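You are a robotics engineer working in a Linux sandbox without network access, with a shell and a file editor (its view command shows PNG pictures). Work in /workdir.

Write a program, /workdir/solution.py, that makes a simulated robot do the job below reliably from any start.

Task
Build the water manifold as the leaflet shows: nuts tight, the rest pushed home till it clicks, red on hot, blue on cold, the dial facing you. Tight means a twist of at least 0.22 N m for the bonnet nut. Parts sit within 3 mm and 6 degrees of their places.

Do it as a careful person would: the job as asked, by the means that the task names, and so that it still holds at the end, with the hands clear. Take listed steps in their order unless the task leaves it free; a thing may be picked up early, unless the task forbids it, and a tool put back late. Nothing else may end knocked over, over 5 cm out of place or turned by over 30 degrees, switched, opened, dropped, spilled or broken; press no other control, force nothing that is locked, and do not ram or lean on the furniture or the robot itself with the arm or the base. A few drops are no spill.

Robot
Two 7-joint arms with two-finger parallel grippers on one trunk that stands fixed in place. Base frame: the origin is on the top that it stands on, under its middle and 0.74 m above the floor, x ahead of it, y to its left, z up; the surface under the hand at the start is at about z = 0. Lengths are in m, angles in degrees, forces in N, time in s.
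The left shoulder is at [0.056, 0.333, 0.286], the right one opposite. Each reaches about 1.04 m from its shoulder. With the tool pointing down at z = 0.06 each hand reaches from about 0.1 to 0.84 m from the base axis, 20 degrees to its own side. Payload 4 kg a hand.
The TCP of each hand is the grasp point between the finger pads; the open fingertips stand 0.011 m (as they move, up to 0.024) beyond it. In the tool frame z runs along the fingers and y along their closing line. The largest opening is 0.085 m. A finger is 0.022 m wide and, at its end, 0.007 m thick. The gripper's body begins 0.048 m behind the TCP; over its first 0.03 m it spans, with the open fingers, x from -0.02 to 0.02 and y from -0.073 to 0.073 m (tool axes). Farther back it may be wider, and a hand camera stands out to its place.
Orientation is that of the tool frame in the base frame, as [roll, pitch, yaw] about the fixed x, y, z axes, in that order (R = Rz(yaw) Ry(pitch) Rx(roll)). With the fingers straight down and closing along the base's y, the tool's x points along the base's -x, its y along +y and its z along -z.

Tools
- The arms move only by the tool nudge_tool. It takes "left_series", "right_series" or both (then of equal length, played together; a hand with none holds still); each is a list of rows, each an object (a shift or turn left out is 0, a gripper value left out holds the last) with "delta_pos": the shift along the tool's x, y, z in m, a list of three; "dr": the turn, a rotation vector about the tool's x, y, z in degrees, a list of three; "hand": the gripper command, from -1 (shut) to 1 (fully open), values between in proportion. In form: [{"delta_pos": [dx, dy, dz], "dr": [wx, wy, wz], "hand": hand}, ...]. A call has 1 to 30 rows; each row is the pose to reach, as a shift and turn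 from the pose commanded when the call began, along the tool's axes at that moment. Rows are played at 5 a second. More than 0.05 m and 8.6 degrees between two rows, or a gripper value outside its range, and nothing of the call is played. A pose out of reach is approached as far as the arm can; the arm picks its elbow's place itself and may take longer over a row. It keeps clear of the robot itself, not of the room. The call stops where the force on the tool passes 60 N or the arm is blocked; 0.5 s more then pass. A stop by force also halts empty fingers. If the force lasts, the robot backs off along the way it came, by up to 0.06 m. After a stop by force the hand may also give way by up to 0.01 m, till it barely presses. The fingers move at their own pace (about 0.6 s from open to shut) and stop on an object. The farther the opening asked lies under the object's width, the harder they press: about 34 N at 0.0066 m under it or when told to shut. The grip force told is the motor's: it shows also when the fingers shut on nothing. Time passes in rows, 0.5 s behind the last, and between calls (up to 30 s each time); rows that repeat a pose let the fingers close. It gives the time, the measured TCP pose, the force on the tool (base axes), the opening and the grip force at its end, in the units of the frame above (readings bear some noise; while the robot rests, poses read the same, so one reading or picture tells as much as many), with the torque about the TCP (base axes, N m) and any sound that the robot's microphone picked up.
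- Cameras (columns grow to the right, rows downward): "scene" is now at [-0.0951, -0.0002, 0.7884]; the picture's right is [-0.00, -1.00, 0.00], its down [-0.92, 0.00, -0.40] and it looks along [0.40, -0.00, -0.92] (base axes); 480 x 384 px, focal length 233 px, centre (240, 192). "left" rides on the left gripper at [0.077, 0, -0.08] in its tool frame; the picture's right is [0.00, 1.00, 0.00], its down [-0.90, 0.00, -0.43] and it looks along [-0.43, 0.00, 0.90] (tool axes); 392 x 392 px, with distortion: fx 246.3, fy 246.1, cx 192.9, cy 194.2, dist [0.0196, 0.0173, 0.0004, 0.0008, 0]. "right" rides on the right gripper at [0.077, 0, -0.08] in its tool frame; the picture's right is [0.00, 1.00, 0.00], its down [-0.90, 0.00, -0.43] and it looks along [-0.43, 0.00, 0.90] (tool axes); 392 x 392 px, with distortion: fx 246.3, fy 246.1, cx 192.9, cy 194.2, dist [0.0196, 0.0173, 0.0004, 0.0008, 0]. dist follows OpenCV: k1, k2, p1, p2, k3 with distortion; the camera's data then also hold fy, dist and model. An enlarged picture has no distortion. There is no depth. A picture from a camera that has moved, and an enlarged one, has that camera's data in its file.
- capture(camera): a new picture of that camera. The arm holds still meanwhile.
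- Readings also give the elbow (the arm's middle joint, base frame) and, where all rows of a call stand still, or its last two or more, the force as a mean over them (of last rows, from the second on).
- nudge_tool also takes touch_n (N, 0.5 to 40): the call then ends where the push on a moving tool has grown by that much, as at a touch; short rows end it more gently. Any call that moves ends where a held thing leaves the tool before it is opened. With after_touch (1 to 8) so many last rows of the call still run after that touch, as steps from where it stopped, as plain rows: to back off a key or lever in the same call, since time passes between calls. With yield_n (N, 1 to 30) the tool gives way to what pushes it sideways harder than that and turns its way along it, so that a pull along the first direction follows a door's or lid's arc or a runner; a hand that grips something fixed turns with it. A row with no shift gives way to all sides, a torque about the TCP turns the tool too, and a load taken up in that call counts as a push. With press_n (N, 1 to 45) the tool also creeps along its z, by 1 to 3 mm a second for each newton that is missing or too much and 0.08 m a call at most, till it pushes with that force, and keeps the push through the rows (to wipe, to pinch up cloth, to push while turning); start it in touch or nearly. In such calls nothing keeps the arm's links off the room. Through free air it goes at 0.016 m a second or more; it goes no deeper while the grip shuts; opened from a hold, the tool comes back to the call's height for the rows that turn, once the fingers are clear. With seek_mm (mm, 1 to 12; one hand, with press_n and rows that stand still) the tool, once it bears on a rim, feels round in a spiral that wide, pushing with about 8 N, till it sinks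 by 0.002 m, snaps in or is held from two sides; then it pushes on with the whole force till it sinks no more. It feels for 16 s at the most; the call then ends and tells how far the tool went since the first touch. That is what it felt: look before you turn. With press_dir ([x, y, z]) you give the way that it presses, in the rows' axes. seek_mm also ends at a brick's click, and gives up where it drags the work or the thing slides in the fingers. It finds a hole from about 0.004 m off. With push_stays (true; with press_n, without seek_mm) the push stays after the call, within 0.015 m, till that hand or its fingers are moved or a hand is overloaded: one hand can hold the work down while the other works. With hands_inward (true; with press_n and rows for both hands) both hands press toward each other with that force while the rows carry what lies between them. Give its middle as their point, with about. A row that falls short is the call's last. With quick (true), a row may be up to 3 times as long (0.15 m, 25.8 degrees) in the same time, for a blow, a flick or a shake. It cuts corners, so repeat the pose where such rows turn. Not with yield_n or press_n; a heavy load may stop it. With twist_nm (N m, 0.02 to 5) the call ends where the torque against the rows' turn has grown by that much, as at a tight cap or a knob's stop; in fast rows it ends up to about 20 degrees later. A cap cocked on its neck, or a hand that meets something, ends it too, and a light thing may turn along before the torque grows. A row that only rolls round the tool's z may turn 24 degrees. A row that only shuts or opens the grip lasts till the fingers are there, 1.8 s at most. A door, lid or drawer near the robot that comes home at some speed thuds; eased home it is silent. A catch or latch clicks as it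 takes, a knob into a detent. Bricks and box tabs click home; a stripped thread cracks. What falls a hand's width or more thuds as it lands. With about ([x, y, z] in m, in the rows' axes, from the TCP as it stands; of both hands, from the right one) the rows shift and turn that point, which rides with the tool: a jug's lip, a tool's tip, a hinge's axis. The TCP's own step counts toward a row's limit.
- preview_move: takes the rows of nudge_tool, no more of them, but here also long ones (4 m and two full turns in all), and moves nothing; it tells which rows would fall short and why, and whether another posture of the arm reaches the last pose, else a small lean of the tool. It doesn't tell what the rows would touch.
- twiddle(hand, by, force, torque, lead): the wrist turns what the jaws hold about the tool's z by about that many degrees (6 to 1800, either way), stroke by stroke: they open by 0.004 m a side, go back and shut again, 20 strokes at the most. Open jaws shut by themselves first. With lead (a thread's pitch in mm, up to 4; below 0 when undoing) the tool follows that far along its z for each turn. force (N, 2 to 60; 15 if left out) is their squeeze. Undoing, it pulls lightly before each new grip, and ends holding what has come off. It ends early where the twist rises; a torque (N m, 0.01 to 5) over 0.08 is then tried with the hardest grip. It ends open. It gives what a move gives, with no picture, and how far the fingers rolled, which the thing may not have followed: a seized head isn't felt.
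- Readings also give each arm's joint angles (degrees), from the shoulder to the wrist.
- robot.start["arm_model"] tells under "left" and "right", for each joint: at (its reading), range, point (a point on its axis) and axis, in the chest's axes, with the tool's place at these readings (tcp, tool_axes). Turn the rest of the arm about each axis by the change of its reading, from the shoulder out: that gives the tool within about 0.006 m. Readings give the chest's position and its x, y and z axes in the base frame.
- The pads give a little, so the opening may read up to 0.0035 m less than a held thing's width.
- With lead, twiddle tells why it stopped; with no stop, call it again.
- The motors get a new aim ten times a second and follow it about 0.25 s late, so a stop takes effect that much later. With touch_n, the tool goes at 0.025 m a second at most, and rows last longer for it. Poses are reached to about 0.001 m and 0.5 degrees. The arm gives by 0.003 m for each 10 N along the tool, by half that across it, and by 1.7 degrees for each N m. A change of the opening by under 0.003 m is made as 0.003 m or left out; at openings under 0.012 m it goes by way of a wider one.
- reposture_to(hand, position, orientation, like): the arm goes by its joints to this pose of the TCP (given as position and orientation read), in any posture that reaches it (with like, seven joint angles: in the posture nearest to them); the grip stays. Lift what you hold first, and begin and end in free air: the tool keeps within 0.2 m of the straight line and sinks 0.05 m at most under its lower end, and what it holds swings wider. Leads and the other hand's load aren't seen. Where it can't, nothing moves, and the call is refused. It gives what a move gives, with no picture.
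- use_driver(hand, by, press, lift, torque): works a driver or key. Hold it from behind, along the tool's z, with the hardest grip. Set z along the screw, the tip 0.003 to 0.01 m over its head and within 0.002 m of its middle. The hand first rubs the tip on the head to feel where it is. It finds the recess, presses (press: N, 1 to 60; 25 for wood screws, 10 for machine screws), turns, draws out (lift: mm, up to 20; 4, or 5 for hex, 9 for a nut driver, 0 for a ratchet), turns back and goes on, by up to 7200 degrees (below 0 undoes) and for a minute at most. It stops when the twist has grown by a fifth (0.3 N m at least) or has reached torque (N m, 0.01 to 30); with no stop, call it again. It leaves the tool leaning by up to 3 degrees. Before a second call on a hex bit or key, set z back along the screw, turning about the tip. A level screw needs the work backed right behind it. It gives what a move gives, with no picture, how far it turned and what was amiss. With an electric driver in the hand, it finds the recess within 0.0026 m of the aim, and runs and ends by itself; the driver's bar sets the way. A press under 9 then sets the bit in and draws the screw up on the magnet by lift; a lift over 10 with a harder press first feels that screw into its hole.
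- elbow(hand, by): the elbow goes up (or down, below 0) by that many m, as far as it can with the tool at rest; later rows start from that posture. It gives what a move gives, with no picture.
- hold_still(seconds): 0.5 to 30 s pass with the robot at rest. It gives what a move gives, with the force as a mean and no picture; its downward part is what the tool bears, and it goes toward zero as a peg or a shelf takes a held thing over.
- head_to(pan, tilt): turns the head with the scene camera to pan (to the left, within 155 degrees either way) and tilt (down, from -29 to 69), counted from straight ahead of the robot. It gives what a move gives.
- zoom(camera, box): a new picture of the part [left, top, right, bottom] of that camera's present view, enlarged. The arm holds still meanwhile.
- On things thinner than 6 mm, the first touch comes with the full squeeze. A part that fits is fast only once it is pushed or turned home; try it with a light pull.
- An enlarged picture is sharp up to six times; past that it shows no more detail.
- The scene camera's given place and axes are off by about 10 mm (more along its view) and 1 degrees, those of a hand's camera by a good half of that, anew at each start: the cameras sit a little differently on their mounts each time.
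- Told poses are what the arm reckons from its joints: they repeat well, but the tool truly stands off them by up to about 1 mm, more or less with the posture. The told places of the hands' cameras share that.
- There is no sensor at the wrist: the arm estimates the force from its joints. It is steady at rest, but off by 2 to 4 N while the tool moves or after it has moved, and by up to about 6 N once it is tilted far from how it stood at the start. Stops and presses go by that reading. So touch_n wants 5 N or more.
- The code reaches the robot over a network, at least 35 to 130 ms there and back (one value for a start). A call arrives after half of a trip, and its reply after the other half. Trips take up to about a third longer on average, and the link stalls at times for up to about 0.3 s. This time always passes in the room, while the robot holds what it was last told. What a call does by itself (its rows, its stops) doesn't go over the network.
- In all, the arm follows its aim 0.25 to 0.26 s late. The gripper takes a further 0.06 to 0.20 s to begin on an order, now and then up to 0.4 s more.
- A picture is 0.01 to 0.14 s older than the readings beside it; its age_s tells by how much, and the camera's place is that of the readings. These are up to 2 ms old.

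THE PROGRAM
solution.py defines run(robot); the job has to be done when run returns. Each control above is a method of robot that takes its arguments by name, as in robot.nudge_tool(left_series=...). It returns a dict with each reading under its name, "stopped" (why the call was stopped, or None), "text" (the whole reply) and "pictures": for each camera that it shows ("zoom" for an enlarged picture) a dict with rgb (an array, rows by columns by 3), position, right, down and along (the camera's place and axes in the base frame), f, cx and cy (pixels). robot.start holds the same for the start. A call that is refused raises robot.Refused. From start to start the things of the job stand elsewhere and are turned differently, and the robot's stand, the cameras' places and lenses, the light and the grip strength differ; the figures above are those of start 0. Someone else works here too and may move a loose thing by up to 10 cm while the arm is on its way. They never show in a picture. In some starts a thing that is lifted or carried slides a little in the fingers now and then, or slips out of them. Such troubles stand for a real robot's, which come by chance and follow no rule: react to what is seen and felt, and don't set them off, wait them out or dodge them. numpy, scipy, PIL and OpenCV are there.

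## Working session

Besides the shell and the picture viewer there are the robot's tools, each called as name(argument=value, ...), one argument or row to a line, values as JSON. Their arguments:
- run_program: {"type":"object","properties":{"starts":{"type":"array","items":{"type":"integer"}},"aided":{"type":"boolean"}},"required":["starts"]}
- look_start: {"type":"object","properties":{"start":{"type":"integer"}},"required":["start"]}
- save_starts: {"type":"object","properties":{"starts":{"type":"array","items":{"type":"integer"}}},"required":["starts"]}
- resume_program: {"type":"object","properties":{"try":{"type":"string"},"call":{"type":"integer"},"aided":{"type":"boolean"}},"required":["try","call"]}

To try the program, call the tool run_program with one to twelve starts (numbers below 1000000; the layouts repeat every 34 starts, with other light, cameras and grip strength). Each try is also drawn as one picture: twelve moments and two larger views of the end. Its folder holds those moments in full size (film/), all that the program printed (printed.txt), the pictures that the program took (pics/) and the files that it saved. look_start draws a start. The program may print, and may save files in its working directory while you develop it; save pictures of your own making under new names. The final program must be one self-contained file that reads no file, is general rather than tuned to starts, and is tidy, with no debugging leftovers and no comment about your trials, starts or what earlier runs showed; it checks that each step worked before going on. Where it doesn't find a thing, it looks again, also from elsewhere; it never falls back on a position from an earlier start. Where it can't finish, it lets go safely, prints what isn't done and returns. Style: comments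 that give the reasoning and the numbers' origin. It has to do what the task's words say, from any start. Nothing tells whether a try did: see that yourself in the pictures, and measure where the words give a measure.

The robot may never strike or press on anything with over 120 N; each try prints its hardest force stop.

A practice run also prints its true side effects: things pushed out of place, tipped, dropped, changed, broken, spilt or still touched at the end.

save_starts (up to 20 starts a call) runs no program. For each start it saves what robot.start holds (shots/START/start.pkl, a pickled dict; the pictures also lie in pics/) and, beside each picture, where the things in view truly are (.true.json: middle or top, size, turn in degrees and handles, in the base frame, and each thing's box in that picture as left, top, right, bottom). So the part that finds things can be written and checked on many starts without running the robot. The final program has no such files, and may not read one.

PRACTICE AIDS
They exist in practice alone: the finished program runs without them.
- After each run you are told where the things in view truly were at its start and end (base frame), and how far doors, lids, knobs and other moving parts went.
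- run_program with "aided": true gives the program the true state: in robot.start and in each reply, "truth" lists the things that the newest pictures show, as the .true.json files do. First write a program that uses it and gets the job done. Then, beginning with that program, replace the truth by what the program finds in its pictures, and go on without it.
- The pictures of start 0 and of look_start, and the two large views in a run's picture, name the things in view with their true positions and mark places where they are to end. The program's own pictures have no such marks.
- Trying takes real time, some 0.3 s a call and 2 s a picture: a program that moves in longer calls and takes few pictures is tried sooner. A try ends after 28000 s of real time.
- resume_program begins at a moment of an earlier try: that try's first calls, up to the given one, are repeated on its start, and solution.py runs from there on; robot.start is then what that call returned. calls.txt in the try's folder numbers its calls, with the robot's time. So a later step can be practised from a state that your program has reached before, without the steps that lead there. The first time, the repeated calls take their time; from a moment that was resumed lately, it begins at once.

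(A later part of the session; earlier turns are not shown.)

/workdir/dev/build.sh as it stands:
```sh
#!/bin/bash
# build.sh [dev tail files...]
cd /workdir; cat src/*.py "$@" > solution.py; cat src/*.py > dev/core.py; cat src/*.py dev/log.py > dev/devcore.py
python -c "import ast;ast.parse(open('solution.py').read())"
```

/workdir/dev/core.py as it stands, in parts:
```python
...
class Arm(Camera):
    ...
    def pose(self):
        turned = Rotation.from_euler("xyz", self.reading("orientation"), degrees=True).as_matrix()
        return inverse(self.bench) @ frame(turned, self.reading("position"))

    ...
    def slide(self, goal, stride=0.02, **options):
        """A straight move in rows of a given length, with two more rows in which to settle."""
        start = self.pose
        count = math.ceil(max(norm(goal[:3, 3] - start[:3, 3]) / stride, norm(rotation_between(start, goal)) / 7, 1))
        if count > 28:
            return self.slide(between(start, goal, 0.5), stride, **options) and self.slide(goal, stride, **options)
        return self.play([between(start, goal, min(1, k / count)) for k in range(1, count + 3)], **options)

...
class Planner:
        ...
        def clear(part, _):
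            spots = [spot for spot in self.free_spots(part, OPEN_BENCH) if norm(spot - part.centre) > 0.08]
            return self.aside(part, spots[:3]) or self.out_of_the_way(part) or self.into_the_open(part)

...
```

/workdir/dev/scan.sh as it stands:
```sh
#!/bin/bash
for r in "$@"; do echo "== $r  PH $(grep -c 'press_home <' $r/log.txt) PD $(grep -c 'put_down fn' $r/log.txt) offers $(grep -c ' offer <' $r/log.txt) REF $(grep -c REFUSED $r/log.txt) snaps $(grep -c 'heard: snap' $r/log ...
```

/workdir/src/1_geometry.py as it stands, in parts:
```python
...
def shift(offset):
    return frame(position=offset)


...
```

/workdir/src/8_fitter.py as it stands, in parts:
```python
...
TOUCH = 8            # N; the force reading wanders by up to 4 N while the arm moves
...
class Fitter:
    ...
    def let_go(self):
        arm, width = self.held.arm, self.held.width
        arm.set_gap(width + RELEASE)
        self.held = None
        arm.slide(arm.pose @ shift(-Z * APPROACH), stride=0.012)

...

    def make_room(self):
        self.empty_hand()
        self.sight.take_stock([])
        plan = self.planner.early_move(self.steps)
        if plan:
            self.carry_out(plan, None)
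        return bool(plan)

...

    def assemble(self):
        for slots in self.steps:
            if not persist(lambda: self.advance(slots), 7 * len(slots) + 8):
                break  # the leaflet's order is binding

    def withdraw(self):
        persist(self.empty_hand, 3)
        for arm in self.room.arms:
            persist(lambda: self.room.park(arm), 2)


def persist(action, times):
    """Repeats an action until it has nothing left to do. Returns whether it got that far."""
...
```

run_program(
  starts=[340,341,342,343,344,345,346,347,348,349,350,351],
)

```text
start 340: the program ran to its end; ended at 1637 s after 534 calls; force stops 0; side effects: none; picture: runs/032_start340/film.png
truly, at the start (base frame, m): valve cartridge middle [0.256, 0.127, 0.026], turned -137.0 degrees; valve cartridge middle [0.224, 0.18, 0.026], turned -85.0 degrees; valve cartridge middle [0.221, -0.384, 0.026], turned -142.0 degrees; valve cartridge middle [0.443, 0.058, 0.026], turned -55.0 degrees; bonnet nut middle [0.141, 0.295, 0.008], turned 175.0 degrees; red pipe stub middle [0.238, -0.157, 0.016], turned -90.0 degrees; bonnet nut middle [0.316, 0.431, 0.008], turned -137.0 degrees; red valve wheel middle [0.488, -0.412, 0.01], turned 21.0 degrees; red pipe stub middle [0.238, 0.249, 0.016], turned -90.0 degrees; bonnet nut middle [0.297, -0.294, 0.008], turned 116.0 degrees; blue valve wheel middle [0.475, 0.498, 0.01], turned -123.0 degrees; blue pipe stub middle [0.238, -0.201, 0.016], turned -90.0 degrees; bonnet nut middle [0.072, -0.241, 0.008], turned -100.0 degrees; blue valve wheel middle [0.284, -0.447, 0.01], turned -48.0 degrees; blue pipe stub middle [0.238, 0.293, 0.016], turned -90.0 degrees; hammer arrester middle [0.232,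 0.429, 0.013], turned -47.0 degrees
truly, at the end (base frame, m): valve cartridge middle [0.376, -0.023, 0.088], turned -30.0 degrees; bonnet nut middle [0.375, 0.113, 0.082], turned 0.0 degrees; red valve wheel middle [0.376, 0.18, 0.112], turned 161.0 degrees; red pipe stub middle [0.299, 0.113, 0.046], turned -90.0 degrees; bonnet nut middle [0.375, 0.18, 0.082], turned 128.0 degrees; red valve wheel middle [0.375, 0.113, 0.112], turned 160.0 degrees; red pipe stub middle [0.299, 0.18, 0.046], turned 90.0 degrees; bonnet nut middle [0.375, -0.09, 0.082], turned -51.0 degrees; blue valve wheel middle [0.376, -0.023, 0.112], turned -38.0 degrees; blue pipe stub middle [0.299, -0.09, 0.046], turned 90.0 degrees; bonnet nut middle [0.375, -0.023, 0.082], turned 90.0 degrees; blue valve wheel middle [0.375, -0.09, 0.112], turned 110.0 degrees; blue pipe stub middle [0.299, -0.023, 0.046], turned -90.0 degrees; hammer arrester middle [0.375, 0.245, 0.111], turned 54.0 degrees; hammer arrester middle [0.375, -0.155, 0.111], turned -38.0 degrees; pressure gauge middle [0.375, 0.042, 0.107], turned -91.0 degrees
The dial is 0.9 degrees from facing the front.
The manifold is built.
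calls 534 clock 1637 real 1147

start 341: the program ran to its end; ended at 1458 s after 458 calls; force stops 0; side effects: none; picture: runs/032_start341/film.png
truly, at the start (base frame, m): valve cartridge middle [0.461, 0.175, 0.026], turned -40.0 degrees; valve cartridge middle [0.386, -0.292, 0.026], turned 140.0 degrees; bonnet nut middle [0.327, 0.165, 0.008], turned 168.0 degrees; red valve wheel middle [0.178, -0.028, 0.01], turned -81.0 degrees; red pipe stub middle [0.188, -0.307, 0.016], turned -90.0 degrees; bonnet nut middle [0.396, 0.087, 0.008], turned -135.0 degrees; red valve wheel middle [0.035, -0.171, 0.01], turned -3.0 degrees; red pipe stub middle [0.188, 0.099, 0.016], turned -90.0 degrees; blue valve wheel middle [0.252, 0.252, 0.01], turned -180.0 degrees; blue pipe stub middle [0.188, -0.351, 0.016], turned -90.0 degrees; bonnet nut middle [0.209, -0.22, 0.008], turned -75.0 degrees; blue pipe stub middle [0.188, 0.143, 0.016], turned -90.0 degrees; hammer arrester middle [0.354, 0.362, 0.013], turned 64.0 degrees; hammer arrester middle [0.047, -0.471, 0.013], turned 127.0 degrees; pressure gauge middle [0.278, -0.572, 0.011], turned -134.0 degrees; manifold leaflet middle [0.57, -0.114, 0.133], turned -87.0 degrees
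truly, at the end (base frame, m): valve cartridge middle [0.325, 0.03, 0.088], turned 147.0 degrees; bonnet nut middle [0.325, 0.03, 0.082], turned -1.0 degrees; red valve wheel middle [0.325, 0.03, 0.112], turned -30.0 degrees; red pipe stub middle [0.249, -0.037, 0.046], turned 90.0 degrees; bonnet nut middle [0.325, -0.037, 0.082], turned 54.0 degrees; red valve wheel middle [0.326, -0.037, 0.112], turned 71.0 degrees; red pipe stub middle [0.249, 0.03, 0.046], turned -90.0 degrees; bonnet nut middle [0.325, -0.24, 0.082], turned -82.0 degrees; blue valve wheel middle [0.325, -0.173, 0.112], turned -123.0 degrees; blue pipe stub middle [0.249, -0.24, 0.046], turned -90.0 degrees; bonnet nut middle [0.325, -0.173, 0.082], turned 121.0 degrees; blue valve wheel middle [0.326, -0.24, 0.112], turned -109.0 degrees; blue pipe stub middle [0.249, -0.173, 0.046], turned -90.0 degrees; hammer arrester middle [0.325, 0.095, 0.111], turned 67.0 degrees; hammer arrester middle [0.325, -0.305, 0.111], turned -48.0 degrees; pressure gauge middle [0.325, -0.108, 0.107], turned -90.0 degrees
The dial is 0.2 degrees from facing the front.
The manifold is built.
calls 458 clock 1458 real 1071

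start 342: the program ran to its end; ended at 1477 s after 475 calls; force stops 0; side effects: none; picture: runs/032_start342/film.png
truly, at the start (base frame, m): valve cartridge middle [0.33, 0.283, 0.026], turned -175.0 degrees; valve cartridge middle [0.097, 0.219, 0.026], turned 66.0 degrees; bonnet nut middle [0.235, 0.282, 0.008], turned 177.0 degrees; red valve wheel middle [0.16, -0.05, 0.01], turned 115.0 degrees; red pipe stub middle [0.238, -0.357, 0.016], turned -90.0 degrees; bonnet nut middle [0.423, 0.345, 0.008], turned -40.0 degrees; red valve wheel middle [0.16, -0.203, 0.01], turned 98.0 degrees; red pipe stub middle [0.238, 0.049, 0.016], turned -90.0 degrees; blue valve wheel middle [0.174, 0.237, 0.01], turned -111.0 degrees; blue pipe stub middle [0.238, -0.401, 0.016], turned -90.0 degrees; bonnet nut middle [0.49, -0.395, 0.008], turned 173.0 degrees; blue valve wheel middle [0.38, -0.601, 0.01], turned -77.0 degrees; blue pipe stub middle [0.238, 0.093, 0.016], turned -90.0 degrees; hammer arrester middle [0.245, 0.149, 0.013], turned -90.0 degrees; hammer arrester middle [0.027, -0.43, 0.013], turned -107.0 degrees; pressure gauge middle [0.613, -0.495, 0.011], turned -20.0 degrees
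truly, at the end (base frame, m): valve cartridge middle [0.375, -0.02, 0.088], turned -177.0 degrees; bonnet nut middle [0.375, -0.087, 0.082], turned 24.0 degrees; red valve wheel middle [0.375, -0.02, 0.112], turned 172.0 degrees; red pipe stub middle [0.299, -0.087, 0.046], turned -90.0 degrees; bonnet nut middle [0.375, -0.02, 0.082], turned 150.0 degrees; red valve wheel middle [0.375, -0.086, 0.112], turned 171.0 degrees; red pipe stub middle [0.299, -0.02, 0.046], turned 90.0 degrees; blue valve wheel middle [0.375, -0.222, 0.112], turned 12.0 degrees; blue pipe stub middle [0.299, -0.29, 0.046], turned 90.0 degrees; blue valve wheel middle [0.375, -0.29, 0.112], turned 46.0 degrees; blue pipe stub middle [0.299, -0.223, 0.046], turned 90.0 degrees; hammer arrester middle [0.375, 0.045, 0.111], turned -173.0 degrees; hammer arrester middle [0.375, -0.355, 0.111], turned 41.0 degrees; pressure gauge middle [0.375, -0.158, 0.107], turned -90.0 degrees
The dial is 0.2 degrees from facing the front.
The manifold is built.
calls 475 clock 1477 real 1116

start 343: the program ran to its end; ended at 1480 s after 470 calls; force stops 0; side effects: none; picture: runs/032_start343/film.png
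truly, at the start (base frame, m): valve cartridge middle [0.412, 0.476, 0.026], turned 22.0 degrees; valve cartridge middle [0.216, 0.086, 0.026], turned -164.0 degrees; valve cartridge middle [0.281, -0.421, 0.026], turned -84.0 degrees; valve cartridge middle [0.477, -0.122, 0.026], turned -113.0 degrees; bonnet nut middle [0.277, 0.32, 0.008], turned -163.0 degrees; red valve wheel middle [0.333, 0.475, 0.01], turned 14.0 degrees; red pipe stub middle [0.238, -0.207, 0.016], turned -90.0 degrees; bonnet nut middle [0.479, 0.094, 0.008], turned -81.0 degrees; red valve wheel middle [0.102, -0.22, 0.01], turned -50.0 degrees; red pipe stub middle [0.238, 0.199, 0.016], turned -90.0 degrees; bonnet nut middle [0.18, -0.411, 0.008], turned 156.0 degrees; blue valve wheel middle [0.258, 0.143, 0.01], turned -159.0 degrees; blue pipe stub middle [0.238, -0.251, 0.016], turned -90.0 degrees; bonnet nut middle [0.101, -0.09, 0.008], turned 43.0 degrees; blue valve wheel middle [0.406, -0.442, 0.01], turned 19.0 degrees; blue pipe stub middle [0.238, 0.243, 0.016], turned -90.0 degrees
truly, at the end (base frame, m): valve cartridge middle [0.375, 0.13, 0.088], turned -180.0 degrees; bonnet nut middle [0.375, 0.13, 0.082], turned 109.0 degrees; red valve wheel middle [0.375, 0.13, 0.112], turned -61.0 degrees; red pipe stub middle [0.299, 0.063, 0.046], turned -90.0 degrees; bonnet nut middle [0.375, 0.063, 0.082], turned 107.0 degrees; red valve wheel middle [0.376, 0.063, 0.112], turned 0.0 degrees; red pipe stub middle [0.299, 0.13, 0.046], turned 90.0 degrees; bonnet nut middle [0.375, -0.14, 0.082], turned 150.0 degrees; blue valve wheel middle [0.375, -0.073, 0.112], turned 44.0 degrees; blue pipe stub middle [0.299, -0.14, 0.046], turned -90.0 degrees; bonnet nut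 middle [0.375, -0.073, 0.082], turned -126.0 degrees; blue valve wheel middle [0.375, -0.139, 0.112], turned -101.0 degrees; blue pipe stub middle [0.299, -0.073, 0.046], turned 90.0 degrees; hammer arrester middle [0.375, 0.195, 0.111], turned 96.0 degrees; hammer arrester middle [0.375, -0.205, 0.111], turned -39.0 degrees; pressure gauge middle [0.375, -0.008, 0.107], turned -90.0 degrees
The dial is 0.5 degrees from facing the front.
The manifold is built.
calls 470 clock 1479 real 1031

start 344: the program ran to its end; ended at 1522 s after 481 calls; force stops 0; side effects: none; picture: runs/032_start344/film.png
truly, at the start (base frame, m): valve cartridge middle [0.114, 0.231, 0.026], turned 179.0 degrees; valve cartridge middle [0.204, 0.063, 0.026], turned 148.0 degrees; valve cartridge middle [0.699, -0.19, 0.026], turned -153.0 degrees; valve cartridge middle [0.577, -0.299, 0.026], turned -18.0 degrees; bonnet nut middle [0.158, -0.129, 0.008], turned -45.0 degrees; red valve wheel middle [-0.042, 0.105, 0.01], turned -32.0 degrees; red pipe stub middle [0.421, -0.367, 0.016], turned -45.0 degrees; bonnet nut middle [0.27, 0.21, 0.008], turned -150.0 degrees; red valve wheel middle [0.453, -0.542, 0.01], turned 100.0 degrees; red pipe stub middle [0.134, -0.08, 0.016], turned -45.0 degrees; bonnet nut middle [0.568, -0.21, 0.008], turned 19.0 degrees; blue valve wheel middle [0.071, 0.075, 0.01], turned -45.0 degrees; blue pipe stub middle [0.452, -0.398, 0.016], turned -45.0 degrees; bonnet nut middle [0.214, -0.302, 0.008], turned -122.0 degrees; blue valve wheel middle [0.708, -0.29, 0.01], turned 128.0 degrees; blue pipe stub middle [0.103, -0.049, 0.016], turned -45.0 degrees
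truly, at the end (base frame, m): valve cartridge middle [0.279, -0.031, 0.088], turned -50.0 degrees; valve cartridge middle [0.47, -0.222, 0.088], turned 152.0 degrees; valve cartridge middle [0.423, -0.175, 0.088], turned -10.0 degrees; bonnet nut middle [0.327, -0.079, 0.082], turned -66.0 degrees; red valve wheel middle [0.279, -0.031, 0.112], turned -140.0 degrees; red pipe stub middle [0.273, -0.133, 0.046], turned 135.0 degrees; bonnet nut middle [0.279, -0.032, 0.082], turned 39.0 degrees; red valve wheel middle [0.327, -0.079, 0.112], turned -67.0 degrees; red pipe stub middle [0.226, -0.086, 0.046], turned 135.0 degrees; bonnet nut middle [0.47, -0.223, 0.082], turned -149.0 degrees; blue valve wheel middle [0.423, -0.175, 0.112], turned 37.0 degrees; blue pipe stub middle [0.416, -0.276, 0.046], turned -45.0 degrees; blue valve wheel middle [0.47, -0.222, 0.112], turned -86.0 degrees; blue pipe stub middle [0.369, -0.229, 0.046], turned 135.0 degrees; hammer arrester middle [0.233, 0.014, 0.111], turned 37.0 degrees; hammer arrester middle [0.516, -0.269, 0.111], turned -79.0 degrees
The dial is 0.9 degrees from facing the front.
The manifold is built.
calls 481 clock 1522 real 1130

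start 345: the program ran to its end; ended at 1417 s after 444 calls; force stops 0; side effects: none; picture: runs/032_start345/film.png
truly, at the start (base frame, m): valve cartridge middle [0.439, 0.325, 0.026], turned 176.0 degrees; valve cartridge middle [0.449, 0.0, 0.026], turned -6.0 degrees; valve cartridge middle [0.442, -0.167, 0.026], turned -34.0 degrees; valve cartridge middle [0.097, -0.046, 0.026], turned -82.0 degrees; bonnet nut middle [0.199, 0.098, 0.008], turned 174.0 degrees; red valve wheel middle [0.091, 0.24, 0.01], turned 66.0 degrees; red pipe stub middle [0.238, -0.157, 0.016], turned -90.0 degrees; bonnet nut middle [0.453, 0.273, 0.008], turned -3.0 degrees; red valve wheel middle [0.201, -0.254, 0.01], turned 67.0 degrees; red pipe stub middle [0.238, 0.249, 0.016], turned -90.0 degrees; bonnet nut middle [0.254, 0.04, 0.008], turned -95.0 degrees; blue valve wheel middle [0.175, 0.368, 0.01], turned -153.0 degrees; blue pipe stub middle [0.238, -0.201, 0.016], turned -90.0 degrees; bonnet nut middle [0.263, -0.079, 0.008], turned 151.0 degrees; blue valve wheel middle [0.148, 0.012, 0.01], turned 154.0 degrees; blue pipe stub middle [0.238, 0.293, 0.016], turned -90.0 degrees
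truly, at the end (base frame, m): valve cartridge middle [0.375, 0.18, 0.088], turned 177.0 degrees; bonnet nut middle [0.375, 0.113, 0.082], turned 3.0 degrees; red valve wheel middle [0.375, 0.18, 0.112], turned -35.0 degrees; red pipe stub middle [0.299, 0.113, 0.046], turned -90.0 degrees; bonnet nut middle [0.375, 0.18, 0.082], turned -96.0 degrees; red valve wheel middle [0.375, 0.113, 0.112], turned -170.0 degrees; red pipe stub middle [0.299, 0.18, 0.046], turned 90.0 degrees; bonnet nut middle [0.375, -0.023, 0.082], turned 97.0 degrees; blue valve wheel middle [0.375, -0.024, 0.112], turned 26.0 degrees; blue pipe stub middle [0.299, -0.09, 0.046], turned -90.0 degrees; bonnet nut middle [0.375, -0.09, 0.082], turned -15.0 degrees; blue valve wheel middle [0.375, -0.09, 0.112], turned -145.0 degrees; blue pipe stub middle [0.299, -0.023, 0.046], turned -90.0 degrees; hammer arrester middle [0.375, 0.245, 0.111], turned 52.0 degrees; hammer arrester middle [0.375, -0.155, 0.111], turned -33.0 degrees; pressure gauge middle [0.375, 0.042, 0.107], turned -90.0 degrees
The dial is 1.4 degrees from facing the front.
The manifold is built.
calls 444 clock 1417 real 1035

start 346: the program ran to its end; ended at 1504 s after 474 calls; force stops 0; side effects: none; picture: runs/032_start346/film.png
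truly, at the start (base frame, m): valve cartridge middle [0.221, 0.202, 0.026], turned -138.0 degrees; valve cartridge middle [0.515, 0.262, 0.026], turned -83.0 degrees; valve cartridge middle [0.511, -0.312, 0.026], turned -129.0 degrees; valve cartridge middle [0.108, -0.236, 0.026], turned 80.0 degrees; bonnet nut middle [0.049, 0.189, 0.008], turned -139.0 degrees; red pipe stub middle [0.238, -0.157, 0.016], turned -90.0 degrees; bonnet nut middle [0.398, 0.535, 0.008], turned 128.0 degrees; red valve wheel middle [0.355, -0.424, 0.01], turned -47.0 degrees; red pipe stub middle [0.238, 0.249, 0.016], turned -90.0 degrees; bonnet nut middle [0.268, 0.036, 0.008], turned -24.0 degrees; blue pipe stub middle [0.238, -0.201, 0.016], turned -90.0 degrees; bonnet nut middle [0.18, -0.274, 0.008], turned 176.0 degrees; blue valve wheel middle [0.349, -0.221, 0.01], turned -104.0 degrees; blue pipe stub middle [0.238, 0.293, 0.016], turned -90.0 degrees; hammer arrester middle [0.508, 0.342, 0.013], turned 45.0 degrees; hammer arrester middle [0.47, -0.398, 0.013], turned 114.0 degrees
truly, at the end (base frame, m): valve cartridge middle [0.375, 0.18, 0.088], turned 103.0 degrees; bonnet nut middle [0.375, 0.113, 0.082], turned -147.0 degrees; red valve wheel middle [0.375, 0.18, 0.112], turned -105.0 degrees; red pipe stub middle [0.299, 0.113, 0.046], turned -90.0 degrees; bonnet nut middle [0.375, 0.18, 0.082], turned -41.0 degrees; red valve wheel middle [0.376, 0.113, 0.112], turned -78.0 degrees; red pipe stub middle [0.299, 0.18, 0.046], turned 90.0 degrees; bonnet nut middle [0.375, -0.023, 0.082], turned 166.0 degrees; blue valve wheel middle [0.376, -0.023, 0.112], turned -157.0 degrees; blue pipe stub middle [0.299, -0.09, 0.046], turned 90.0 degrees; bonnet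 nut middle [0.375, -0.09, 0.082], turned 8.0 degrees; blue valve wheel middle [0.375, -0.09, 0.112], turned -22.0 degrees; blue pipe stub middle [0.299, -0.023, 0.046], turned -90.0 degrees; hammer arrester middle [0.375, 0.245, 0.111], turned 82.0 degrees; hammer arrester middle [0.375, -0.155, 0.111], turned 158.0 degrees; pressure gauge middle [0.375, 0.042, 0.107], turned -90.0 degrees
The dial is 1.3 degrees from facing the front.
The manifold is built.
calls 474 clock 1504 real 1044

start 347: the program ran to its end; ended at 1702 s after 558 calls; force stops 0; side effects: none; picture: runs/032_start347/film.png
truly, at the start (base frame, m): valve cartridge middle [0.44, 0.134, 0.026], turned -103.0 degrees; valve cartridge middle [0.445, 0.056, 0.026], turned -117.0 degrees; valve cartridge middle [0.315, -0.546, 0.026], turned 144.0 degrees; bonnet nut middle [0.485, 0.373, 0.008], turned 90.0 degrees; red valve wheel middle [0.166, 0.374, 0.01], turned -139.0 degrees; red pipe stub middle [0.238, -0.257, 0.016], turned -90.0 degrees; bonnet nut middle [0.128, 0.237, 0.008], turned -119.0 degrees; red valve wheel middle [0.246, -0.052, 0.01], turned -172.0 degrees; red pipe stub middle [0.238, 0.149, 0.016], turned -90.0 degrees; bonnet nut middle [0.222, -0.409, 0.008], turned 88.0 degrees; blue valve wheel middle [0.171, 0.071, 0.01], turned 20.0 degrees; blue pipe stub middle [0.238, -0.301, 0.016], turned -90.0 degrees; bonnet nut middle [0.314, -0.487, 0.008], turned -29.0 degrees; blue valve wheel middle [0.006, -0.203, 0.01], turned -105.0 degrees; blue pipe stub middle [0.238, 0.193, 0.016], turned -90.0 degrees; hammer arrester middle [0.606, 0.258, 0.013], turned 25.0 degrees
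truly, at the end (base frame, m): valve cartridge middle [0.375, 0.08, 0.088], turned -43.0 degrees; valve cartridge middle [0.375, 0.014, 0.088], turned -79.0 degrees; bonnet nut middle [0.375, 0.08, 0.082], turned -79.0 degrees; red valve wheel middle [0.375, 0.08, 0.112], turned 51.0 degrees; red pipe stub middle [0.299, 0.013, 0.046], turned 90.0 degrees; bonnet nut middle [0.375, 0.013, 0.082], turned 71.0 degrees; red valve wheel middle [0.375, 0.014, 0.112], turned -127.0 degrees; red pipe stub middle [0.299, 0.08, 0.046], turned 90.0 degrees; bonnet nut middle [0.375, -0.123, 0.082], turned -6.0 degrees; blue valve wheel middle [0.375, -0.123, 0.112], turned -125.0 degrees; blue pipe stub middle [0.299, -0.19, 0.046], turned 90.0 degrees; bonnet nut middle [0.375, -0.19, 0.082], turned -125.0 degrees; blue valve wheel middle [0.375, -0.189, 0.112], turned 16.0 degrees; blue pipe stub middle [0.299, -0.123, 0.046], turned -90.0 degrees; hammer arrester middle [0.375, 0.145, 0.111], turned 54.0 degrees; hammer arrester middle [0.375, -0.255, 0.111], turned 83.0 degrees
The dial is 0.9 degrees from facing the front.
The manifold is built.
calls 558 clock 1702 real 1199

start 348: the program ran to its end; ended at 1466 s after 475 calls; force stops 0; side effects: none; picture: runs/032_start348/film.png
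truly, at the start (base frame, m): valve cartridge middle [0.32, 0.322, 0.026], turned -164.0 degrees; valve cartridge middle [0.328, -0.233, 0.026], turned -56.0 degrees; valve cartridge middle [0.467, -0.042, 0.026], turned -137.0 degrees; bonnet nut middle [0.576, 0.393, 0.008], turned 164.0 degrees; red valve wheel middle [0.17, 0.371, 0.01], turned 89.0 degrees; red pipe stub middle [0.238, -0.157, 0.016], turned -90.0 degrees; bonnet nut middle [0.454, 0.287, 0.008], turned 103.0 degrees; red valve wheel middle [0.167, -0.34, 0.01], turned 13.0 degrees; red pipe stub middle [0.238, 0.249, 0.016], turned -90.0 degrees; bonnet nut middle [0.236, -0.025, 0.008], turned 129.0 degrees; blue valve wheel middle [0.042, 0.177, 0.01], turned -136.0 degrees; blue pipe stub middle [0.238, -0.201, 0.016], turned -90.0 degrees; bonnet nut middle [0.489, -0.226, 0.008], turned -101.0 degrees; blue valve wheel middle [0.254, -0.355, 0.01], turned -147.0 degrees; blue pipe stub middle [0.238, 0.293, 0.016], turned -90.0 degrees; hammer arrester middle [0.458, 0.175, 0.013], turned -16.0 degrees
truly, at the end (base frame, m): valve cartridge middle [0.376, 0.18, 0.088], turned -138.0 degrees; valve cartridge middle [0.375, 0.113, 0.088], turned 35.0 degrees; valve cartridge middle [0.375, -0.024, 0.088], turned 81.0 degrees; bonnet nut middle [0.375, 0.18, 0.082], turned 78.0 degrees; red valve wheel middle [0.376, 0.18, 0.112], turned 85.0 degrees; red pipe stub middle [0.299, 0.113, 0.046], turned 90.0 degrees; bonnet nut middle [0.375, 0.113, 0.082], turned -75.0 degrees; red valve wheel middle [0.375, 0.113, 0.112], turned -134.0 degrees; red pipe stub middle [0.299, 0.18, 0.046], turned 90.0 degrees; bonnet nut middle [0.375, -0.023, 0.082], turned -42.0 degrees; blue valve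 wheel middle [0.375, -0.024, 0.112], turned 37.0 degrees; blue pipe stub middle [0.299, -0.09, 0.046], turned 90.0 degrees; bonnet nut middle [0.375, -0.09, 0.082], turned 92.0 degrees; blue valve wheel middle [0.375, -0.091, 0.112], turned -19.0 degrees; blue pipe stub middle [0.299, -0.023, 0.046], turned 90.0 degrees; hammer arrester middle [0.375, 0.245, 0.111], turned 96.0 degrees
The dial is 0.0 degrees from facing the front.
The manifold is built.
calls 475 clock 1466 real 984

start 349: the program ran to its end; ended at 1477 s after 455 calls; force stops 0; side effects: none; picture: runs/032_start349/film.png
truly, at the start (base frame, m): valve cartridge middle [0.134, 0.038, 0.026], turned -113.0 degrees; valve cartridge middle [0.434, 0.365, 0.026], turned 129.0 degrees; valve cartridge middle [0.428, -0.057, 0.026], turned 135.0 degrees; valve cartridge middle [0.386, -0.157, 0.026], turned -110.0 degrees; bonnet nut middle [0.445, 0.286, 0.008], turned 168.0 degrees; red valve wheel middle [0.219, 0.406, 0.01], turned -91.0 degrees; red pipe stub middle [0.188, -0.207, 0.016], turned -90.0 degrees; bonnet nut middle [0.184, 0.335, 0.008], turned -43.0 degrees; red valve wheel middle [0.111, -0.104, 0.01], turned -165.0 degrees; red pipe stub middle [0.188, 0.199, 0.016], turned -90.0 degrees; bonnet nut middle [0.037, -0.188, 0.008], turned -6.0 degrees; blue pipe stub middle [0.188, -0.251, 0.016], turned -90.0 degrees; bonnet nut middle [0.166, -0.317, 0.008], turned 105.0 degrees; blue valve wheel middle [0.545, -0.332, 0.01], turned -132.0 degrees; blue pipe stub middle [0.188, 0.243, 0.016], turned -90.0 degrees; hammer arrester middle [0.426, 0.196, 0.013], turned 116.0 degrees
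truly, at the end (base frame, m): valve cartridge middle [0.325, 0.13, 0.088], turned 125.0 degrees; bonnet nut middle [0.325, 0.063, 0.082], turned 73.0 degrees; red valve wheel middle [0.325, 0.13, 0.112], turned -7.0 degrees; red pipe stub middle [0.249, 0.063, 0.046], turned -90.0 degrees; bonnet nut middle [0.325, 0.13, 0.082], turned 146.0 degrees; red valve wheel middle [0.325, 0.063, 0.112], turned -126.0 degrees; red pipe stub middle [0.249, 0.13, 0.046], turned 90.0 degrees; bonnet nut middle [0.325, -0.073, 0.082], turned -173.0 degrees; blue valve wheel middle [0.325, -0.073, 0.112], turned 78.0 degrees; blue pipe stub middle [0.249, -0.14, 0.046], turned 90.0 degrees; bonnet nut middle [0.325, -0.14, 0.082], turned -68.0 degrees; blue valve wheel middle [0.326, -0.14, 0.112], turned -27.0 degrees; blue pipe stub middle [0.249, -0.073, 0.046], turned 90.0 degrees; hammer arrester middle [0.325, 0.195, 0.111], turned 82.0 degrees; hammer arrester middle [0.325, -0.205, 0.111], turned 52.0 degrees; pressure gauge middle [0.325, -0.008, 0.107], turned -90.0 degrees
The dial is 0.4 degrees from facing the front.
The manifold is built.
calls 455 clock 1477 real 1017

start 350: the program ran to its end; ended at 1516 s after 496 calls; force stops 0; side effects: none; picture: runs/032_start350/film.png
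truly, at the start (base frame, m): valve cartridge middle [0.495, 0.023, 0.026], turned 121.0 degrees; valve cartridge middle [0.142, 0.255, 0.026], turned 24.0 degrees; valve cartridge middle [0.446, -0.217, 0.026], turned -124.0 degrees; valve cartridge middle [0.145, -0.362, 0.026], turned -126.0 degrees; bonnet nut middle [0.487, 0.198, 0.008], turned -23.0 degrees; red valve wheel middle [0.378, 0.212, 0.01], turned 21.0 degrees; red pipe stub middle [0.238, -0.257, 0.016], turned -90.0 degrees; bonnet nut middle [0.282, 0.413, 0.008], turned 75.0 degrees; red valve wheel middle [0.234, -0.077, 0.01], turned -119.0 degrees; red pipe stub middle [0.238, 0.149, 0.016], turned -90.0 degrees; bonnet nut middle [0.512, -0.494, 0.008], turned -27.0 degrees; blue valve wheel middle [0.189, 0.409, 0.01], turned -133.0 degrees; blue pipe stub middle [0.238, -0.301, 0.016], turned -90.0 degrees; bonnet nut middle [0.558, -0.337, 0.008], turned 104.0 degrees; blue valve wheel middle [0.219, -0.435, 0.01], turned -126.0 degrees; blue pipe stub middle [0.238, 0.193, 0.016], turned -90.0 degrees
truly, at the end (base frame, m): valve cartridge middle [0.375, 0.013, 0.088], turned 156.0 degrees; valve cartridge middle [0.376, -0.123, 0.088], turned -72.0 degrees; bonnet nut middle [0.375, 0.013, 0.082], turned 170.0 degrees; red valve wheel middle [0.375, 0.08, 0.112], turned 6.0 degrees; red pipe stub middle [0.299, 0.013, 0.046], turned -90.0 degrees; bonnet nut middle [0.375, 0.08, 0.082], turned -19.0 degrees; red valve wheel middle [0.375, 0.013, 0.112], turned -71.0 degrees; red pipe stub middle [0.299, 0.08, 0.046], turned 90.0 degrees; blue valve wheel middle [0.376, -0.123, 0.112], turned -100.0 degrees; blue pipe stub middle [0.299, -0.19, 0.046], turned 90.0 degrees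; blue valve wheel middle [0.374, -0.19, 0.112], turned -156.0 degrees; blue pipe stub middle [0.299, -0.123, 0.046], turned 90.0 degrees; hammer arrester middle [0.375, 0.145, 0.111], turned 98.0 degrees; hammer arrester middle [0.375, -0.255, 0.111], turned -65.0 degrees; pressure gauge middle [0.375, -0.058, 0.107], turned -90.0 degrees
The dial is 1.1 degrees from facing the front.
The manifold is built.
calls 496 clock 1516 real 1093

start 351: the program ran to its end; ended at 1598 s after 547 calls; force stops 0; side effects: none; picture: runs/032_start351/film.png
truly, at the start (base frame, m): valve cartridge middle [0.185, 0.028, 0.026], turned -14.0 degrees; valve cartridge middle [0.202, 0.242, 0.026], turned -138.0 degrees; valve cartridge middle [0.322, -0.374, 0.026], turned 7.0 degrees; bonnet nut middle [0.193, 0.315, 0.008], turned 39.0 degrees; red valve wheel middle [0.502, 0.13, 0.01], turned -12.0 degrees; red pipe stub middle [0.238, -0.257, 0.016], turned -90.0 degrees; bonnet nut middle [0.264, -0.006, 0.008], turned 177.0 degrees; red valve wheel middle [0.256, -0.199, 0.01], turned 178.0 degrees; red pipe stub middle [0.238, 0.149, 0.016], turned -90.0 degrees; bonnet nut middle [0.477, -0.294, 0.008], turned 62.0 degrees; blue pipe stub middle [0.238, -0.301, 0.016], turned -90.0 degrees; bonnet nut middle [0.261, -0.136, 0.008], turned -30.0 degrees; blue valve wheel middle [0.267, -0.5, 0.01], turned 178.0 degrees; blue pipe stub middle [0.238, 0.193, 0.016], turned -90.0 degrees; hammer arrester middle [0.425, 0.423, 0.013], turned -89.0 degrees; hammer arrester middle [0.476, -0.212, 0.013], turned 75.0 degrees
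truly, at the end (base frame, m): bonnet nut middle [0.375, 0.08, 0.082], turned -131.0 degrees; red valve wheel middle [0.375, 0.08, 0.112], turned 160.0 degrees; red pipe stub middle [0.299, 0.013, 0.046], turned 90.0 degrees; bonnet nut middle [0.375, 0.013, 0.082], turned 0.0 degrees; red valve wheel middle [0.376, 0.013, 0.112], turned -117.0 degrees; red pipe stub middle [0.299, 0.08, 0.046], turned -90.0 degrees; bonnet nut middle [0.375, -0.19, 0.082], turned -107.0 degrees; blue valve wheel middle [0.375, -0.124, 0.112], turned -72.0 degrees; blue pipe stub middle [0.299, -0.19, 0.046], turned 90.0 degrees; bonnet nut middle [0.375, -0.123, 0.082], turned 164.0 degrees; blue valve wheel middle [0.375, -0.19, 0.112], turned 161.0 degrees; blue pipe stub middle [0.299, -0.123, 0.046], turned -90.0 degrees; hammer arrester middle [0.375, 0.145, 0.111], turned 67.0 degrees; hammer arrester middle [0.375, -0.255, 0.111], turned -36.0 degrees; pressure gauge middle [0.375, -0.058, 0.107], turned -90.0 degrees
The dial is 0.1 degrees from facing the front.
The manifold is built.
calls 547 clock 1598 real 1072
```

```bash
cd /workdir; dev/scan.sh runs/032_start3*
```

```text
== runs/032_start340  PH 2 PD 4 offers 23 REF 0 snaps 11 nuts 720 383 720 354 720 363 720 366  
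352: 167    493   495  PRINT Setback: a bonnet nut slipped out of the fingers.
970: 436   1426  1014  PRINT Setback: a pressure gauge slipped out of the fingers.
1017: 460   1490  1061  PRINT Setback: the pressure gauge has shifted in the fingers, and is to be taken anew.
== runs/032_start341  PH 2 PD 1 offers 19 REF 1 snaps 11 nuts 720 370 720 364 720 354 720 376  
360: 165    616   595  PRINT Setback: a bonnet nut slipped out of the fingers.
950: 424   1378  1028  PRINT Setback: a pressure gauge slipped out of the fingers.
== runs/032_start342  PH 4 PD 1 offers 19 REF 0 snaps 11 nuts 720 359 720 352 720 360 720 362  
315: 153    478   522  PRINT Setback: the fingers did not get hold of a bonnet nut.
985: 435   1385  1065  PRINT Setback: a pressure gauge slipped out of the fingers.
== runs/032_start343  PH 1 PD 2 offers 23 REF 1 snaps 11 nuts 720 376 720 368 720 366 720 366  
636: 274   1034   786  PRINT Setback: the red pipe stub has shifted in the fingers, and is to be taken anew.
894: 385   1280   911  PRINT Setback: a hammer arrester slipped out of the fingers.
== runs/032_start344  PH 3 PD 2 offers 19 REF 0 snaps 11 nuts 720 364 720 382 720 370 720 370  
970: 434   1419  1070  PRINT Setback: the fingers did not get hold of a pressure gauge.
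== runs/032_start345  PH 3 PD 1 offers 20 REF 0 snaps 11 nuts 720 378 720 363 720 342 720 370  
997: 443   1413  1034    PRINT The dial is 1.4 degrees from facing the front.
== runs/032_start346  PH 4 PD 2 offers 20 REF 0 snaps 11 nuts 720 378 720 370 720 379 720 369  
688: 306   1101   805  PRINT Setback: the red pipe stub has shifted in the fingers, and is to be taken anew.
1050: 472   1498  1042    PRINT The dial is 1.3 degrees from facing the front.
== runs/032_start347  PH 4 PD 4 offers 23 REF 0 snaps 11 nuts 720 369 720 360 720 366 720 359  
227: 112    270   355  PRINT Setback: the right arm was stopped: stopped (right hand): the held thing left the tool; the commanded pose is now the mea
228: 112    270   355  PRINT Setback: a valve cartridge slipped out of the fingers.
250: 125    298   380  PRINT Setback: the fingers did not get hold of a valve cartridge.
761: 350   1201   920  PRINT Setback: the red pipe stub has shifted in the fingers, and is to be taken anew.
1014: 455   1446  1061  PRINT Setback: a hammer arrester slipped out of the fingers.
1137: 512   1590  1143  PRINT Setback: the pressure gauge sits too badly in the fingers.
== runs/032_start348  PH 4 PD 1 offers 19 REF 0 snaps 11 nuts 720 381 720 368 720 379 720 375  
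301: 141    425   413  PRINT Setback: a bonnet nut slipped out of the fingers.
== runs/032_start349  PH 2 PD 1 offers 19 REF 0 snaps 11 nuts 720 385 720 373 720 378 720 368  
== runs/032_start350  PH 4 PD 3 offers 19 REF 0 snaps 11 nuts 720 372 720 359 720 366 720 366  
1084: 495   1511  1091    PRINT The dial is 1.1 degrees from facing the front.
== runs/032_start351  PH 3 PD 3 offers 30 REF 0 snaps 11 nuts 720 360 720 354 720 374 720 375  
305: 144    431   423  PRINT Setback: a bonnet nut slipped out of the fingers.
436: 199    737   599  PRINT Setback: a bonnet nut slipped out of the fingers.
933: 394   1247   880  PRINT Setback: the blue pipe stub has shifted in the fingers, and is to be taken anew.
```

```bash
cd /workdir && for s in 340 343 345 347 351; do echo "== $s"; grep -n -E " offer <" runs/032_start$s/log.txt | grep -v "(0, 0)" | cut -c1-110; done; n=$(grep -n -E " offer <" runs/032_start351/log.txt | grep -v "(0, 0)" | head -1 | cut -d: -f1); sed -n "$((n-34)),$((n+16))p" runs/032_start351/log.txt | cut -c1-200
```

```text
== 340
1114: 508   1589  1121    offer <gauge@-3> (0.002, 0)
1130: 512   1594  1125    offer <gauge@-3> (-0.002, 2.449e-19)
1146: 516   1599  1129    offer <gauge@-3> (1.225e-19, 0.002)
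== 343
689: 294   1068   806    offer <stub@135> (0.002, 0)
935: 404   1322   941    offer <arrester@-200> (0.002, 0)
951: 409   1328   946    offer <arrester@-200> (-0.002, 2.449e-19)
== 345
795: 355   1195   904    offer <stub@-135> (0.002, 0)
== 347
1132: 512   1590  1143    offer <gauge@-3> (0.002, 0)
== 351
685: 306   1063   779    offer <wheel@-135> (0.002, 0)
701: 310   1068   784    offer <wheel@-135> (-0.002, 2.449e-19)
840: 367   1208   855    offer <stub@-68> (0.002, 0)
856: 371   1216   860    offer <stub@-68> (-0.002, 2.449e-19)
872: 376   1222   864    offer <stub@-68> (1.225e-19, 0.002)
888: 381   1231   870    offer <stub@-68> (-3.674e-19, -0.002)
904: 386   1236   874    offer <stub@-68> (0.002475, 0.002475)
920: 391   1244   878    offer <stub@-68> (-0.002475, -0.002475)
1144: 485   1454   992    offer <arrester@-200> (0.002, 0)
1160: 489   1459   995    offer <arrester@-200> (-0.002, 2.449e-19)
 291   1027   760  next_move (<wheel@-135>)
 291   1027   760  =next_move (Plan(0.6 right <blue valve wheel upright [-109.3 -443.6    9.5] s0.84> w40 tilt 15/15), <wheel@-135>) 
 291   1027   760  pick Plan(0.6 right <blue valve wheel upright [-109.3 -443.6    9.5] s0.84> w40 tilt 15/15)
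 291   1027   760    travel left [[ -16.9  385.6 1150.8] z[0.85, 0.0, 0.53]] arr(7,)
 292   1031   761    travel right [[ -93.9 -459.2   94.9] z[-0.18, 0.18, -0.97]] arr(7,) arr(0, 3)
 294   1043   766    still_there right <blue valve wheel upright [-109.3 -443.6    9.5] s0.84>
 295   1043   767      . view right still_there
 295   1043   767    =still_there True 
 296   1045   767    . nudge r n3  p[ -93.8 -459.5   94.5] gap 56.8 f[-0.9  1.1  1.8]
 297   1049   769    . nudge r n16 {'touch_n': 8} p[-106.3 -447.1   27.5] gap 56.8 f[0.5 1.4 4.3]
 298   1050   770    . nudge r n2  p[-106.3 -447.2   27.5] gap 38.8 f[0.5 1.3 4.5]
 298   1050   770    hold_at_rest Plan(0.6 right <blue valve wheel upright [-108.9 -444.3    9.5] s0.87> w40 tilt 15/15)
 299   1050   770      . view right hold_at_rest
 299   1050   770      judge settle blue valve wheel moved [-0.  -0.8  0. ] turned [0. 0. 0.] score 0.80 seen 0.98
 299   1050   770    =hold_at_rest Held([[ 4.   0.4 27.4] z[-0.26, 0.0, -0.96]] n51 True) 
 300   1052   772    . nudge r n6  p[ -93.8 -459.8  107.1] gap 38.8 f[-1.2 -0.1  1.2]
 300   1052   772  =pick True 
 300   1052   772  put_in <wheel@-135>
 300   1052   772    offer <wheel@-135> (0, 0)
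 300   1052   772      carry fn 0.024 [   0.    0. 1000.]
 300   1052   772        travel right [[   1.9 -137.4  153.5] z[-0.12, 0.23, -0.96]] arr(7,) arr(89, 3)
 302   1057   775        measure_hold
 303   1057   776          . view right measure_hold
 303   1057   776          like moved [-0.  0.  0.] turned 0.0 score 0.86
 303   1057   776          like moved [-0.   0.   0.6] turned 0.1 score 0.86
 303   1057   776          like moved [-0.1  0.2  0.5] turned 0.4 score 0.86
 303   1057   776        =measure_hold view 
 303   1057   776      =carry ([[   0.  -134.7  102. ] z[0.0, 0.0, 1.0]], view) 
 303   1057   776      local_shift view list44
 303   1057   776      =local_shift [ 0.2 -0.2  0. ] 
 304   1059   777      . nudge r n5 {'touch_n': 8} p[   2.1 -137.3  144.2] gap 38.8 f[-0.9  1.7  3.3]
 305   1061   778      . nudge r n13 {'touch_n': 10} p[   2.1 -138.7  138.2] gap 38.8 f[-1.6 -0.6  4.5] stopped in row 7 (right hand)
 306   1063   779      . nudge r n6  p[   1.9 -136.6  154.3] gap 38.8 f[0.2 0.1 0.3]
 306   1063   779    =offer False 
 306   1063   779    offer <wheel@-135> (0.002, 0)
 306   1063   779      carry fn 0.024 [   0.    0. 1000.]
 306   1063   780        travel right [[   1.9 -137.4  153.5] z[-0.12, 0.23, -0.96]] arr(7,) arr(89, 3)
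 306   1063   780        measure_hold
 307   1063   780          . view right measure_hold
 307   1063   780          like moved [-0.  0.  0.] turned 0.0 score 0.85
 307   1063   780          like moved [-0.   0.   0.2] turned 0.1 score 0.85
 307   1063   780          like moved [ 0.  -0.   0.2] turned 0.2 score 0.85
 307   1063   780        =measure_hold view 
 307   1063   780      =carry ([[   0.  -134.7  102. ] z[0.0, 0.0, 1.0]], view) 
 307   1063   780      local_shift view list44
 307   1063   780      =local_shift [ 0.3 -0.2 -0. ] 
 308   1064   781      . nudge r n5 {'touch_n': 8} p[   4.3 -137.7  143.9] gap 38.8 f[-1.7  1.7  2.7]
 309   1066   783      . nudge r n12 {'touch_n': 10} p[   4.  -137.7  140.6] gap 38.8 f[-2.2 -1.2  3. ] stopped in row 6 (right hand)
 310   1068   784      . nudge r n5  p[   4.4 -137.8  153.8] gap 38.8 f[-1.6 -1.9  0.3]
 310   1068   784    =offer False 
 310   1068   784    offer <wheel@-135> (-0.002, 2.449e-19)
```

```bash
cd /workdir && sed -n 805,940p runs/032_start351/log.txt | grep -v -E "travel|measure_hold|carry|view right|local_shift view" | cut -c1-170
```

```text
 351   1164   835  =take_stock  missing []
 351   1164   835  next_move (<stub@-68>, <stub@-135>)
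 351   1164   835  =next_move (Plan(0.1 right <blue pipe stub lying [-136.2  247.7   16. ] s0.77> w16 tilt 0/15), <stub@-68>) 
 351   1164   835  pick Plan(0.1 right <blue pipe stub lying [-136.2  247.7   16. ] s0.77> w16 tilt 0/15)
 355   1180   840    still_there right <blue pipe stub lying [-136.2  247.7   16. ] s0.77>
 356   1180   840    =still_there True 
 357   1181   841    . nudge r n3  p[-135.1  247.7   98.6] gap 32.0 f[-1.1  1.3  1.8]
 358   1185   842    . nudge r n17 {'touch_n': 8} p[-136.   248.3   28.5] gap 32.0 f[-3.  -0.6  1.7]
 359   1186   842    . nudge r n2  p[-136.1  248.3   28.6] gap 15.6 f[-2.8 -0.8  1.3]
 359   1186   842    hold_at_rest Plan(0.1 right <blue pipe stub lying [-135.8  248.2   16. ] s0.84> w16 tilt 0/15)
 360   1186   843      judge settle blue pipe stub moved [ 0.8 -0.1  0. ] turned [ 0.  0. -0.] score 0.67 seen 1.00
 360   1186   843    =hold_at_rest Held([[-49.    0.5  12.3] z[1.0, -0.01, 0.0]] n13 True) 
 361   1188   844    . nudge r n6  p[-135.2  248.5  111.1] gap 15.6 f[-0.7  0.9  3.9]
 361   1188   844  =pick True 
 361   1188   844  put_in <stub@-68>
 361   1188   844    offer <stub@-68> (0, 0)
 364   1200   851          like moved [0. 0. 0.] turned 0.0 score 0.85
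 364   1200   851          like moved [0.  0.3 1. ] turned 0.1 score 0.87
 364   1200   851          like moved [-0.   1.3  5.1] turned 3.7 score 0.88
 364   1200   851      =local_shift [1.1 0.1 0.1] 
 365   1201   852      . nudge r n5 {'touch_n': 8} p[-97.5 -64.2  57.8] gap 15.6 f[-3.6  2.1  1.4]
 366   1206   854      . nudge r n19 {'touch_n': 10} p[-78.4 -64.7  58. ] gap 15.6 f[-3.8  0.5  4.2] stopped in row 19 (right hand)
 367   1208   855      . nudge r n8  p[-106.   -65.3   57.7] gap 15.6 f[-2.  -0.3  0.7]
 367   1208   855    =offer False 
 367   1208   855    offer <stub@-68> (0.002, 0)
 368   1208   856          like moved [0. 0. 0.] turned 0.0 score 0.76
 368   1208   856          like moved [0.1 0.4 1.6] turned 0.2 score 0.86
 368   1208   856          like moved [0.1 1.4 5.4] turned 3.1 score 0.88
 368   1208   856      =local_shift [1.3 0.1 0.1] 
 369   1210   857      . nudge r n5 {'touch_n': 8} p[-96.6 -64.6  60.1] gap 15.6 f[-0.9 -0.   2.6]
 370   1214   859      . nudge r n18 {'touch_n': 10} p[-78.2 -64.4  58.9] gap 15.6 f[-3.3  0.4  0.4] stopped in row 17 (right hand)
 371   1216   860      . nudge r n8  p[-105.8  -64.7   60.2] gap 15.6 f[-2.3 -0.   1.5]
 371   1216   860    =offer False 
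 371   1216   860    offer <stub@-68> (-0.002, 2.449e-19)
 373   1217   861          like moved [-0.  0.  0.] turned 0.0 score 0.74
 373   1217   861          like moved [0.1 0.4 1.4] turned 1.2 score 0.86
 373   1217   861          like moved [0.1 1.6 6.1] turned 3.0 score 0.90
 373   1217   861      =local_shift [1.3 0.1 0.1] 
 374   1218   862      . nudge r n5 {'touch_n': 8} p[-96.9 -65.1  56.5] gap 15.6 f[-2.7  0.9  3.8]
 375   1220   863      . nudge r n18 {'touch_n': 10} p[-95.8 -64.7  56.9] gap 15.6 f[-4.4 -0.1  5.9] stopped in row 5 (right hand)
 376   1222   864      . nudge r n5  p[-105.   -64.9   55.4] gap 15.6 f[-1.6  1.1  3.7]
 376   1222   864    =offer False 
 376   1222   864    offer <stub@-68> (1.225e-19, 0.002)
 378   1223   865          like moved [0. 0. 0.] turned 0.0 score 0.74
 378   1223   865          like moved [0.1 0.4 1.3] turned 1.1 score 0.88
 378   1223   865          like moved [0.  1.5 5.8] turned 2.6 score 0.88
 378   1223   865      =local_shift [1.4 0.2 0.1] 
 379   1224   866      . nudge r n5 {'touch_n': 8} p[-97.2 -63.3  57.7] gap 15.6 f[-2.3  0.6  3. ]
 380   1228   868      . nudge r n19 {'touch_n': 10} p[-78.2 -63.9  58.2] gap 15.6 f[-3.4 -0.3  4.1] stopped in row 18 (right hand)
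 381   1231   870      . nudge r n8  p[-105.7  -62.6   58.1] gap 15.6 f[0.7 0.2 3.3]
 381   1231   870    =offer False 
 381   1231   870    offer <stub@-68> (-3.674e-19, -0.002)
 383   1232   871          like moved [-0.  0.  0.] turned 0.0 score 0.70
 383   1232   871          like moved [0.1 0.4 1.6] turned 1.0 score 0.84
 383   1232   871          like moved [0.  1.6 6.2] turned 2.8 score 0.88
 383   1232   871      =local_shift [1.4 0.2 0.1] 
 384   1234   872      . nudge r n5 {'touch_n': 8} p[-97.  -67.6  57.7] gap 15.6 f[-4.2  1.3  2.6]
 385   1235   873      . nudge r n18 {'touch_n': 10} p[-96.9 -67.4  58. ] gap 15.6 f[-3.1  1.2  3. ] stopped in row 5 (right hand)
 386   1236   874      . nudge r n4  p[-105.8  -65.7   57.8] gap 15.6 f[-1.8 -0.   2.5]
 386   1236   874    =offer False 
 386   1236   874    offer <stub@-68> (0.002475, 0.002475)
 388   1238   875          like moved [0. 0. 0.] turned 0.0 score 0.72
 388   1238   875          like moved [0.1 0.4 1.6] turned 0.9 score 0.84
 388   1238   875          like moved [0.1 1.6 6.1] turned 2.9 score 0.88
 388   1238   875      =local_shift [1.4 0.1 0.1] 
 389   1239   876      . nudge r n5 {'touch_n': 8} p[-96.6 -62.2  60.7] gap 15.6 f[-3.   0.2  3.4]
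 390   1242   877      . nudge r n18 {'touch_n': 10} p[-81.  -63.6  59.8] gap 15.6 f[-0.7 -0.7 -0.3] stopped in row 13 (right hand)
 391   1244   878      . nudge r n7  p[-106.2  -61.2   60.9] gap 15.6 f[-0.6  1.1  1.4]
 391   1244   878    =offer False 
 391   1244   878    offer <stub@-68> (-0.002475, -0.002475)
 393   1245   879          like moved [-0. -0. -0.] turned 0.0 score 0.59
 393   1245   880          like moved [0.1 0.3 1.2] turned 2.5 score 0.88
 393   1245   880          like moved [0.1 1.8 6.6] turned 1.8 score 0.90
 394   1247   880      . nudge r n3  p[-122.7  -64.7   57.8] gap 15.6 f[-1.  -1.6  1.6]
 394   1247   880    !offer: the blue pipe stub has shifted in the fingers, and is to be taken anew
 394   1247   880  !put_in: the blue pipe stub has shifted in the fingers, and is to be taken anew
 394   1247   880  PRINT Setback: the blue pipe stub has shifted in the fingers, and is to be taken anew.
 395   1249   881  . nudge r n7 {'touch_n': 20} p[-122.3  -65.5   77.9] gap 15.6 f[-0.6  0.8  1.4]
 395   1249   881  put_down fn
 398   1256   886        like moved [-0.  0. -0.] turned 0.0 score 0.68
```

```bash
cd /workdir && python - <<'E'
import sys; sys.path.insert(0,'dev'); from ed import *
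F='8_fitter.py'
sub(F,'''    def withdraw(self):
        persist(self.empty_hand, 3)
''','''    def withdraw(self):
        """Lets go of whatever is still held, and takes both hands clear."""
        if not persist(self.empty_hand, 3) and self.held:  # with no way to a free spot: straight down, by touch
            arm = self.held.arm
            arm.slide(shift(-Z * arm.pose[2, 3]) @ arm.pose, stride=0.004, touch_n=TOUCH)
            self.let_go()
''')
sub(F,'''    def make_room(self):
''','''    def make_room(self):
        """Moves one part that would later be shut in. Returns False once there is none."""
''')
sub(F,'''    def assemble(self):
        for slots in self.steps:
''','''    def assemble(self):
        """A part takes two rounds, or three if it has to be turned first; the rest are for setbacks."""
        for slots in self.steps:
''')
E
dev/build.sh dev/log.py
```

```text
(no output)
```

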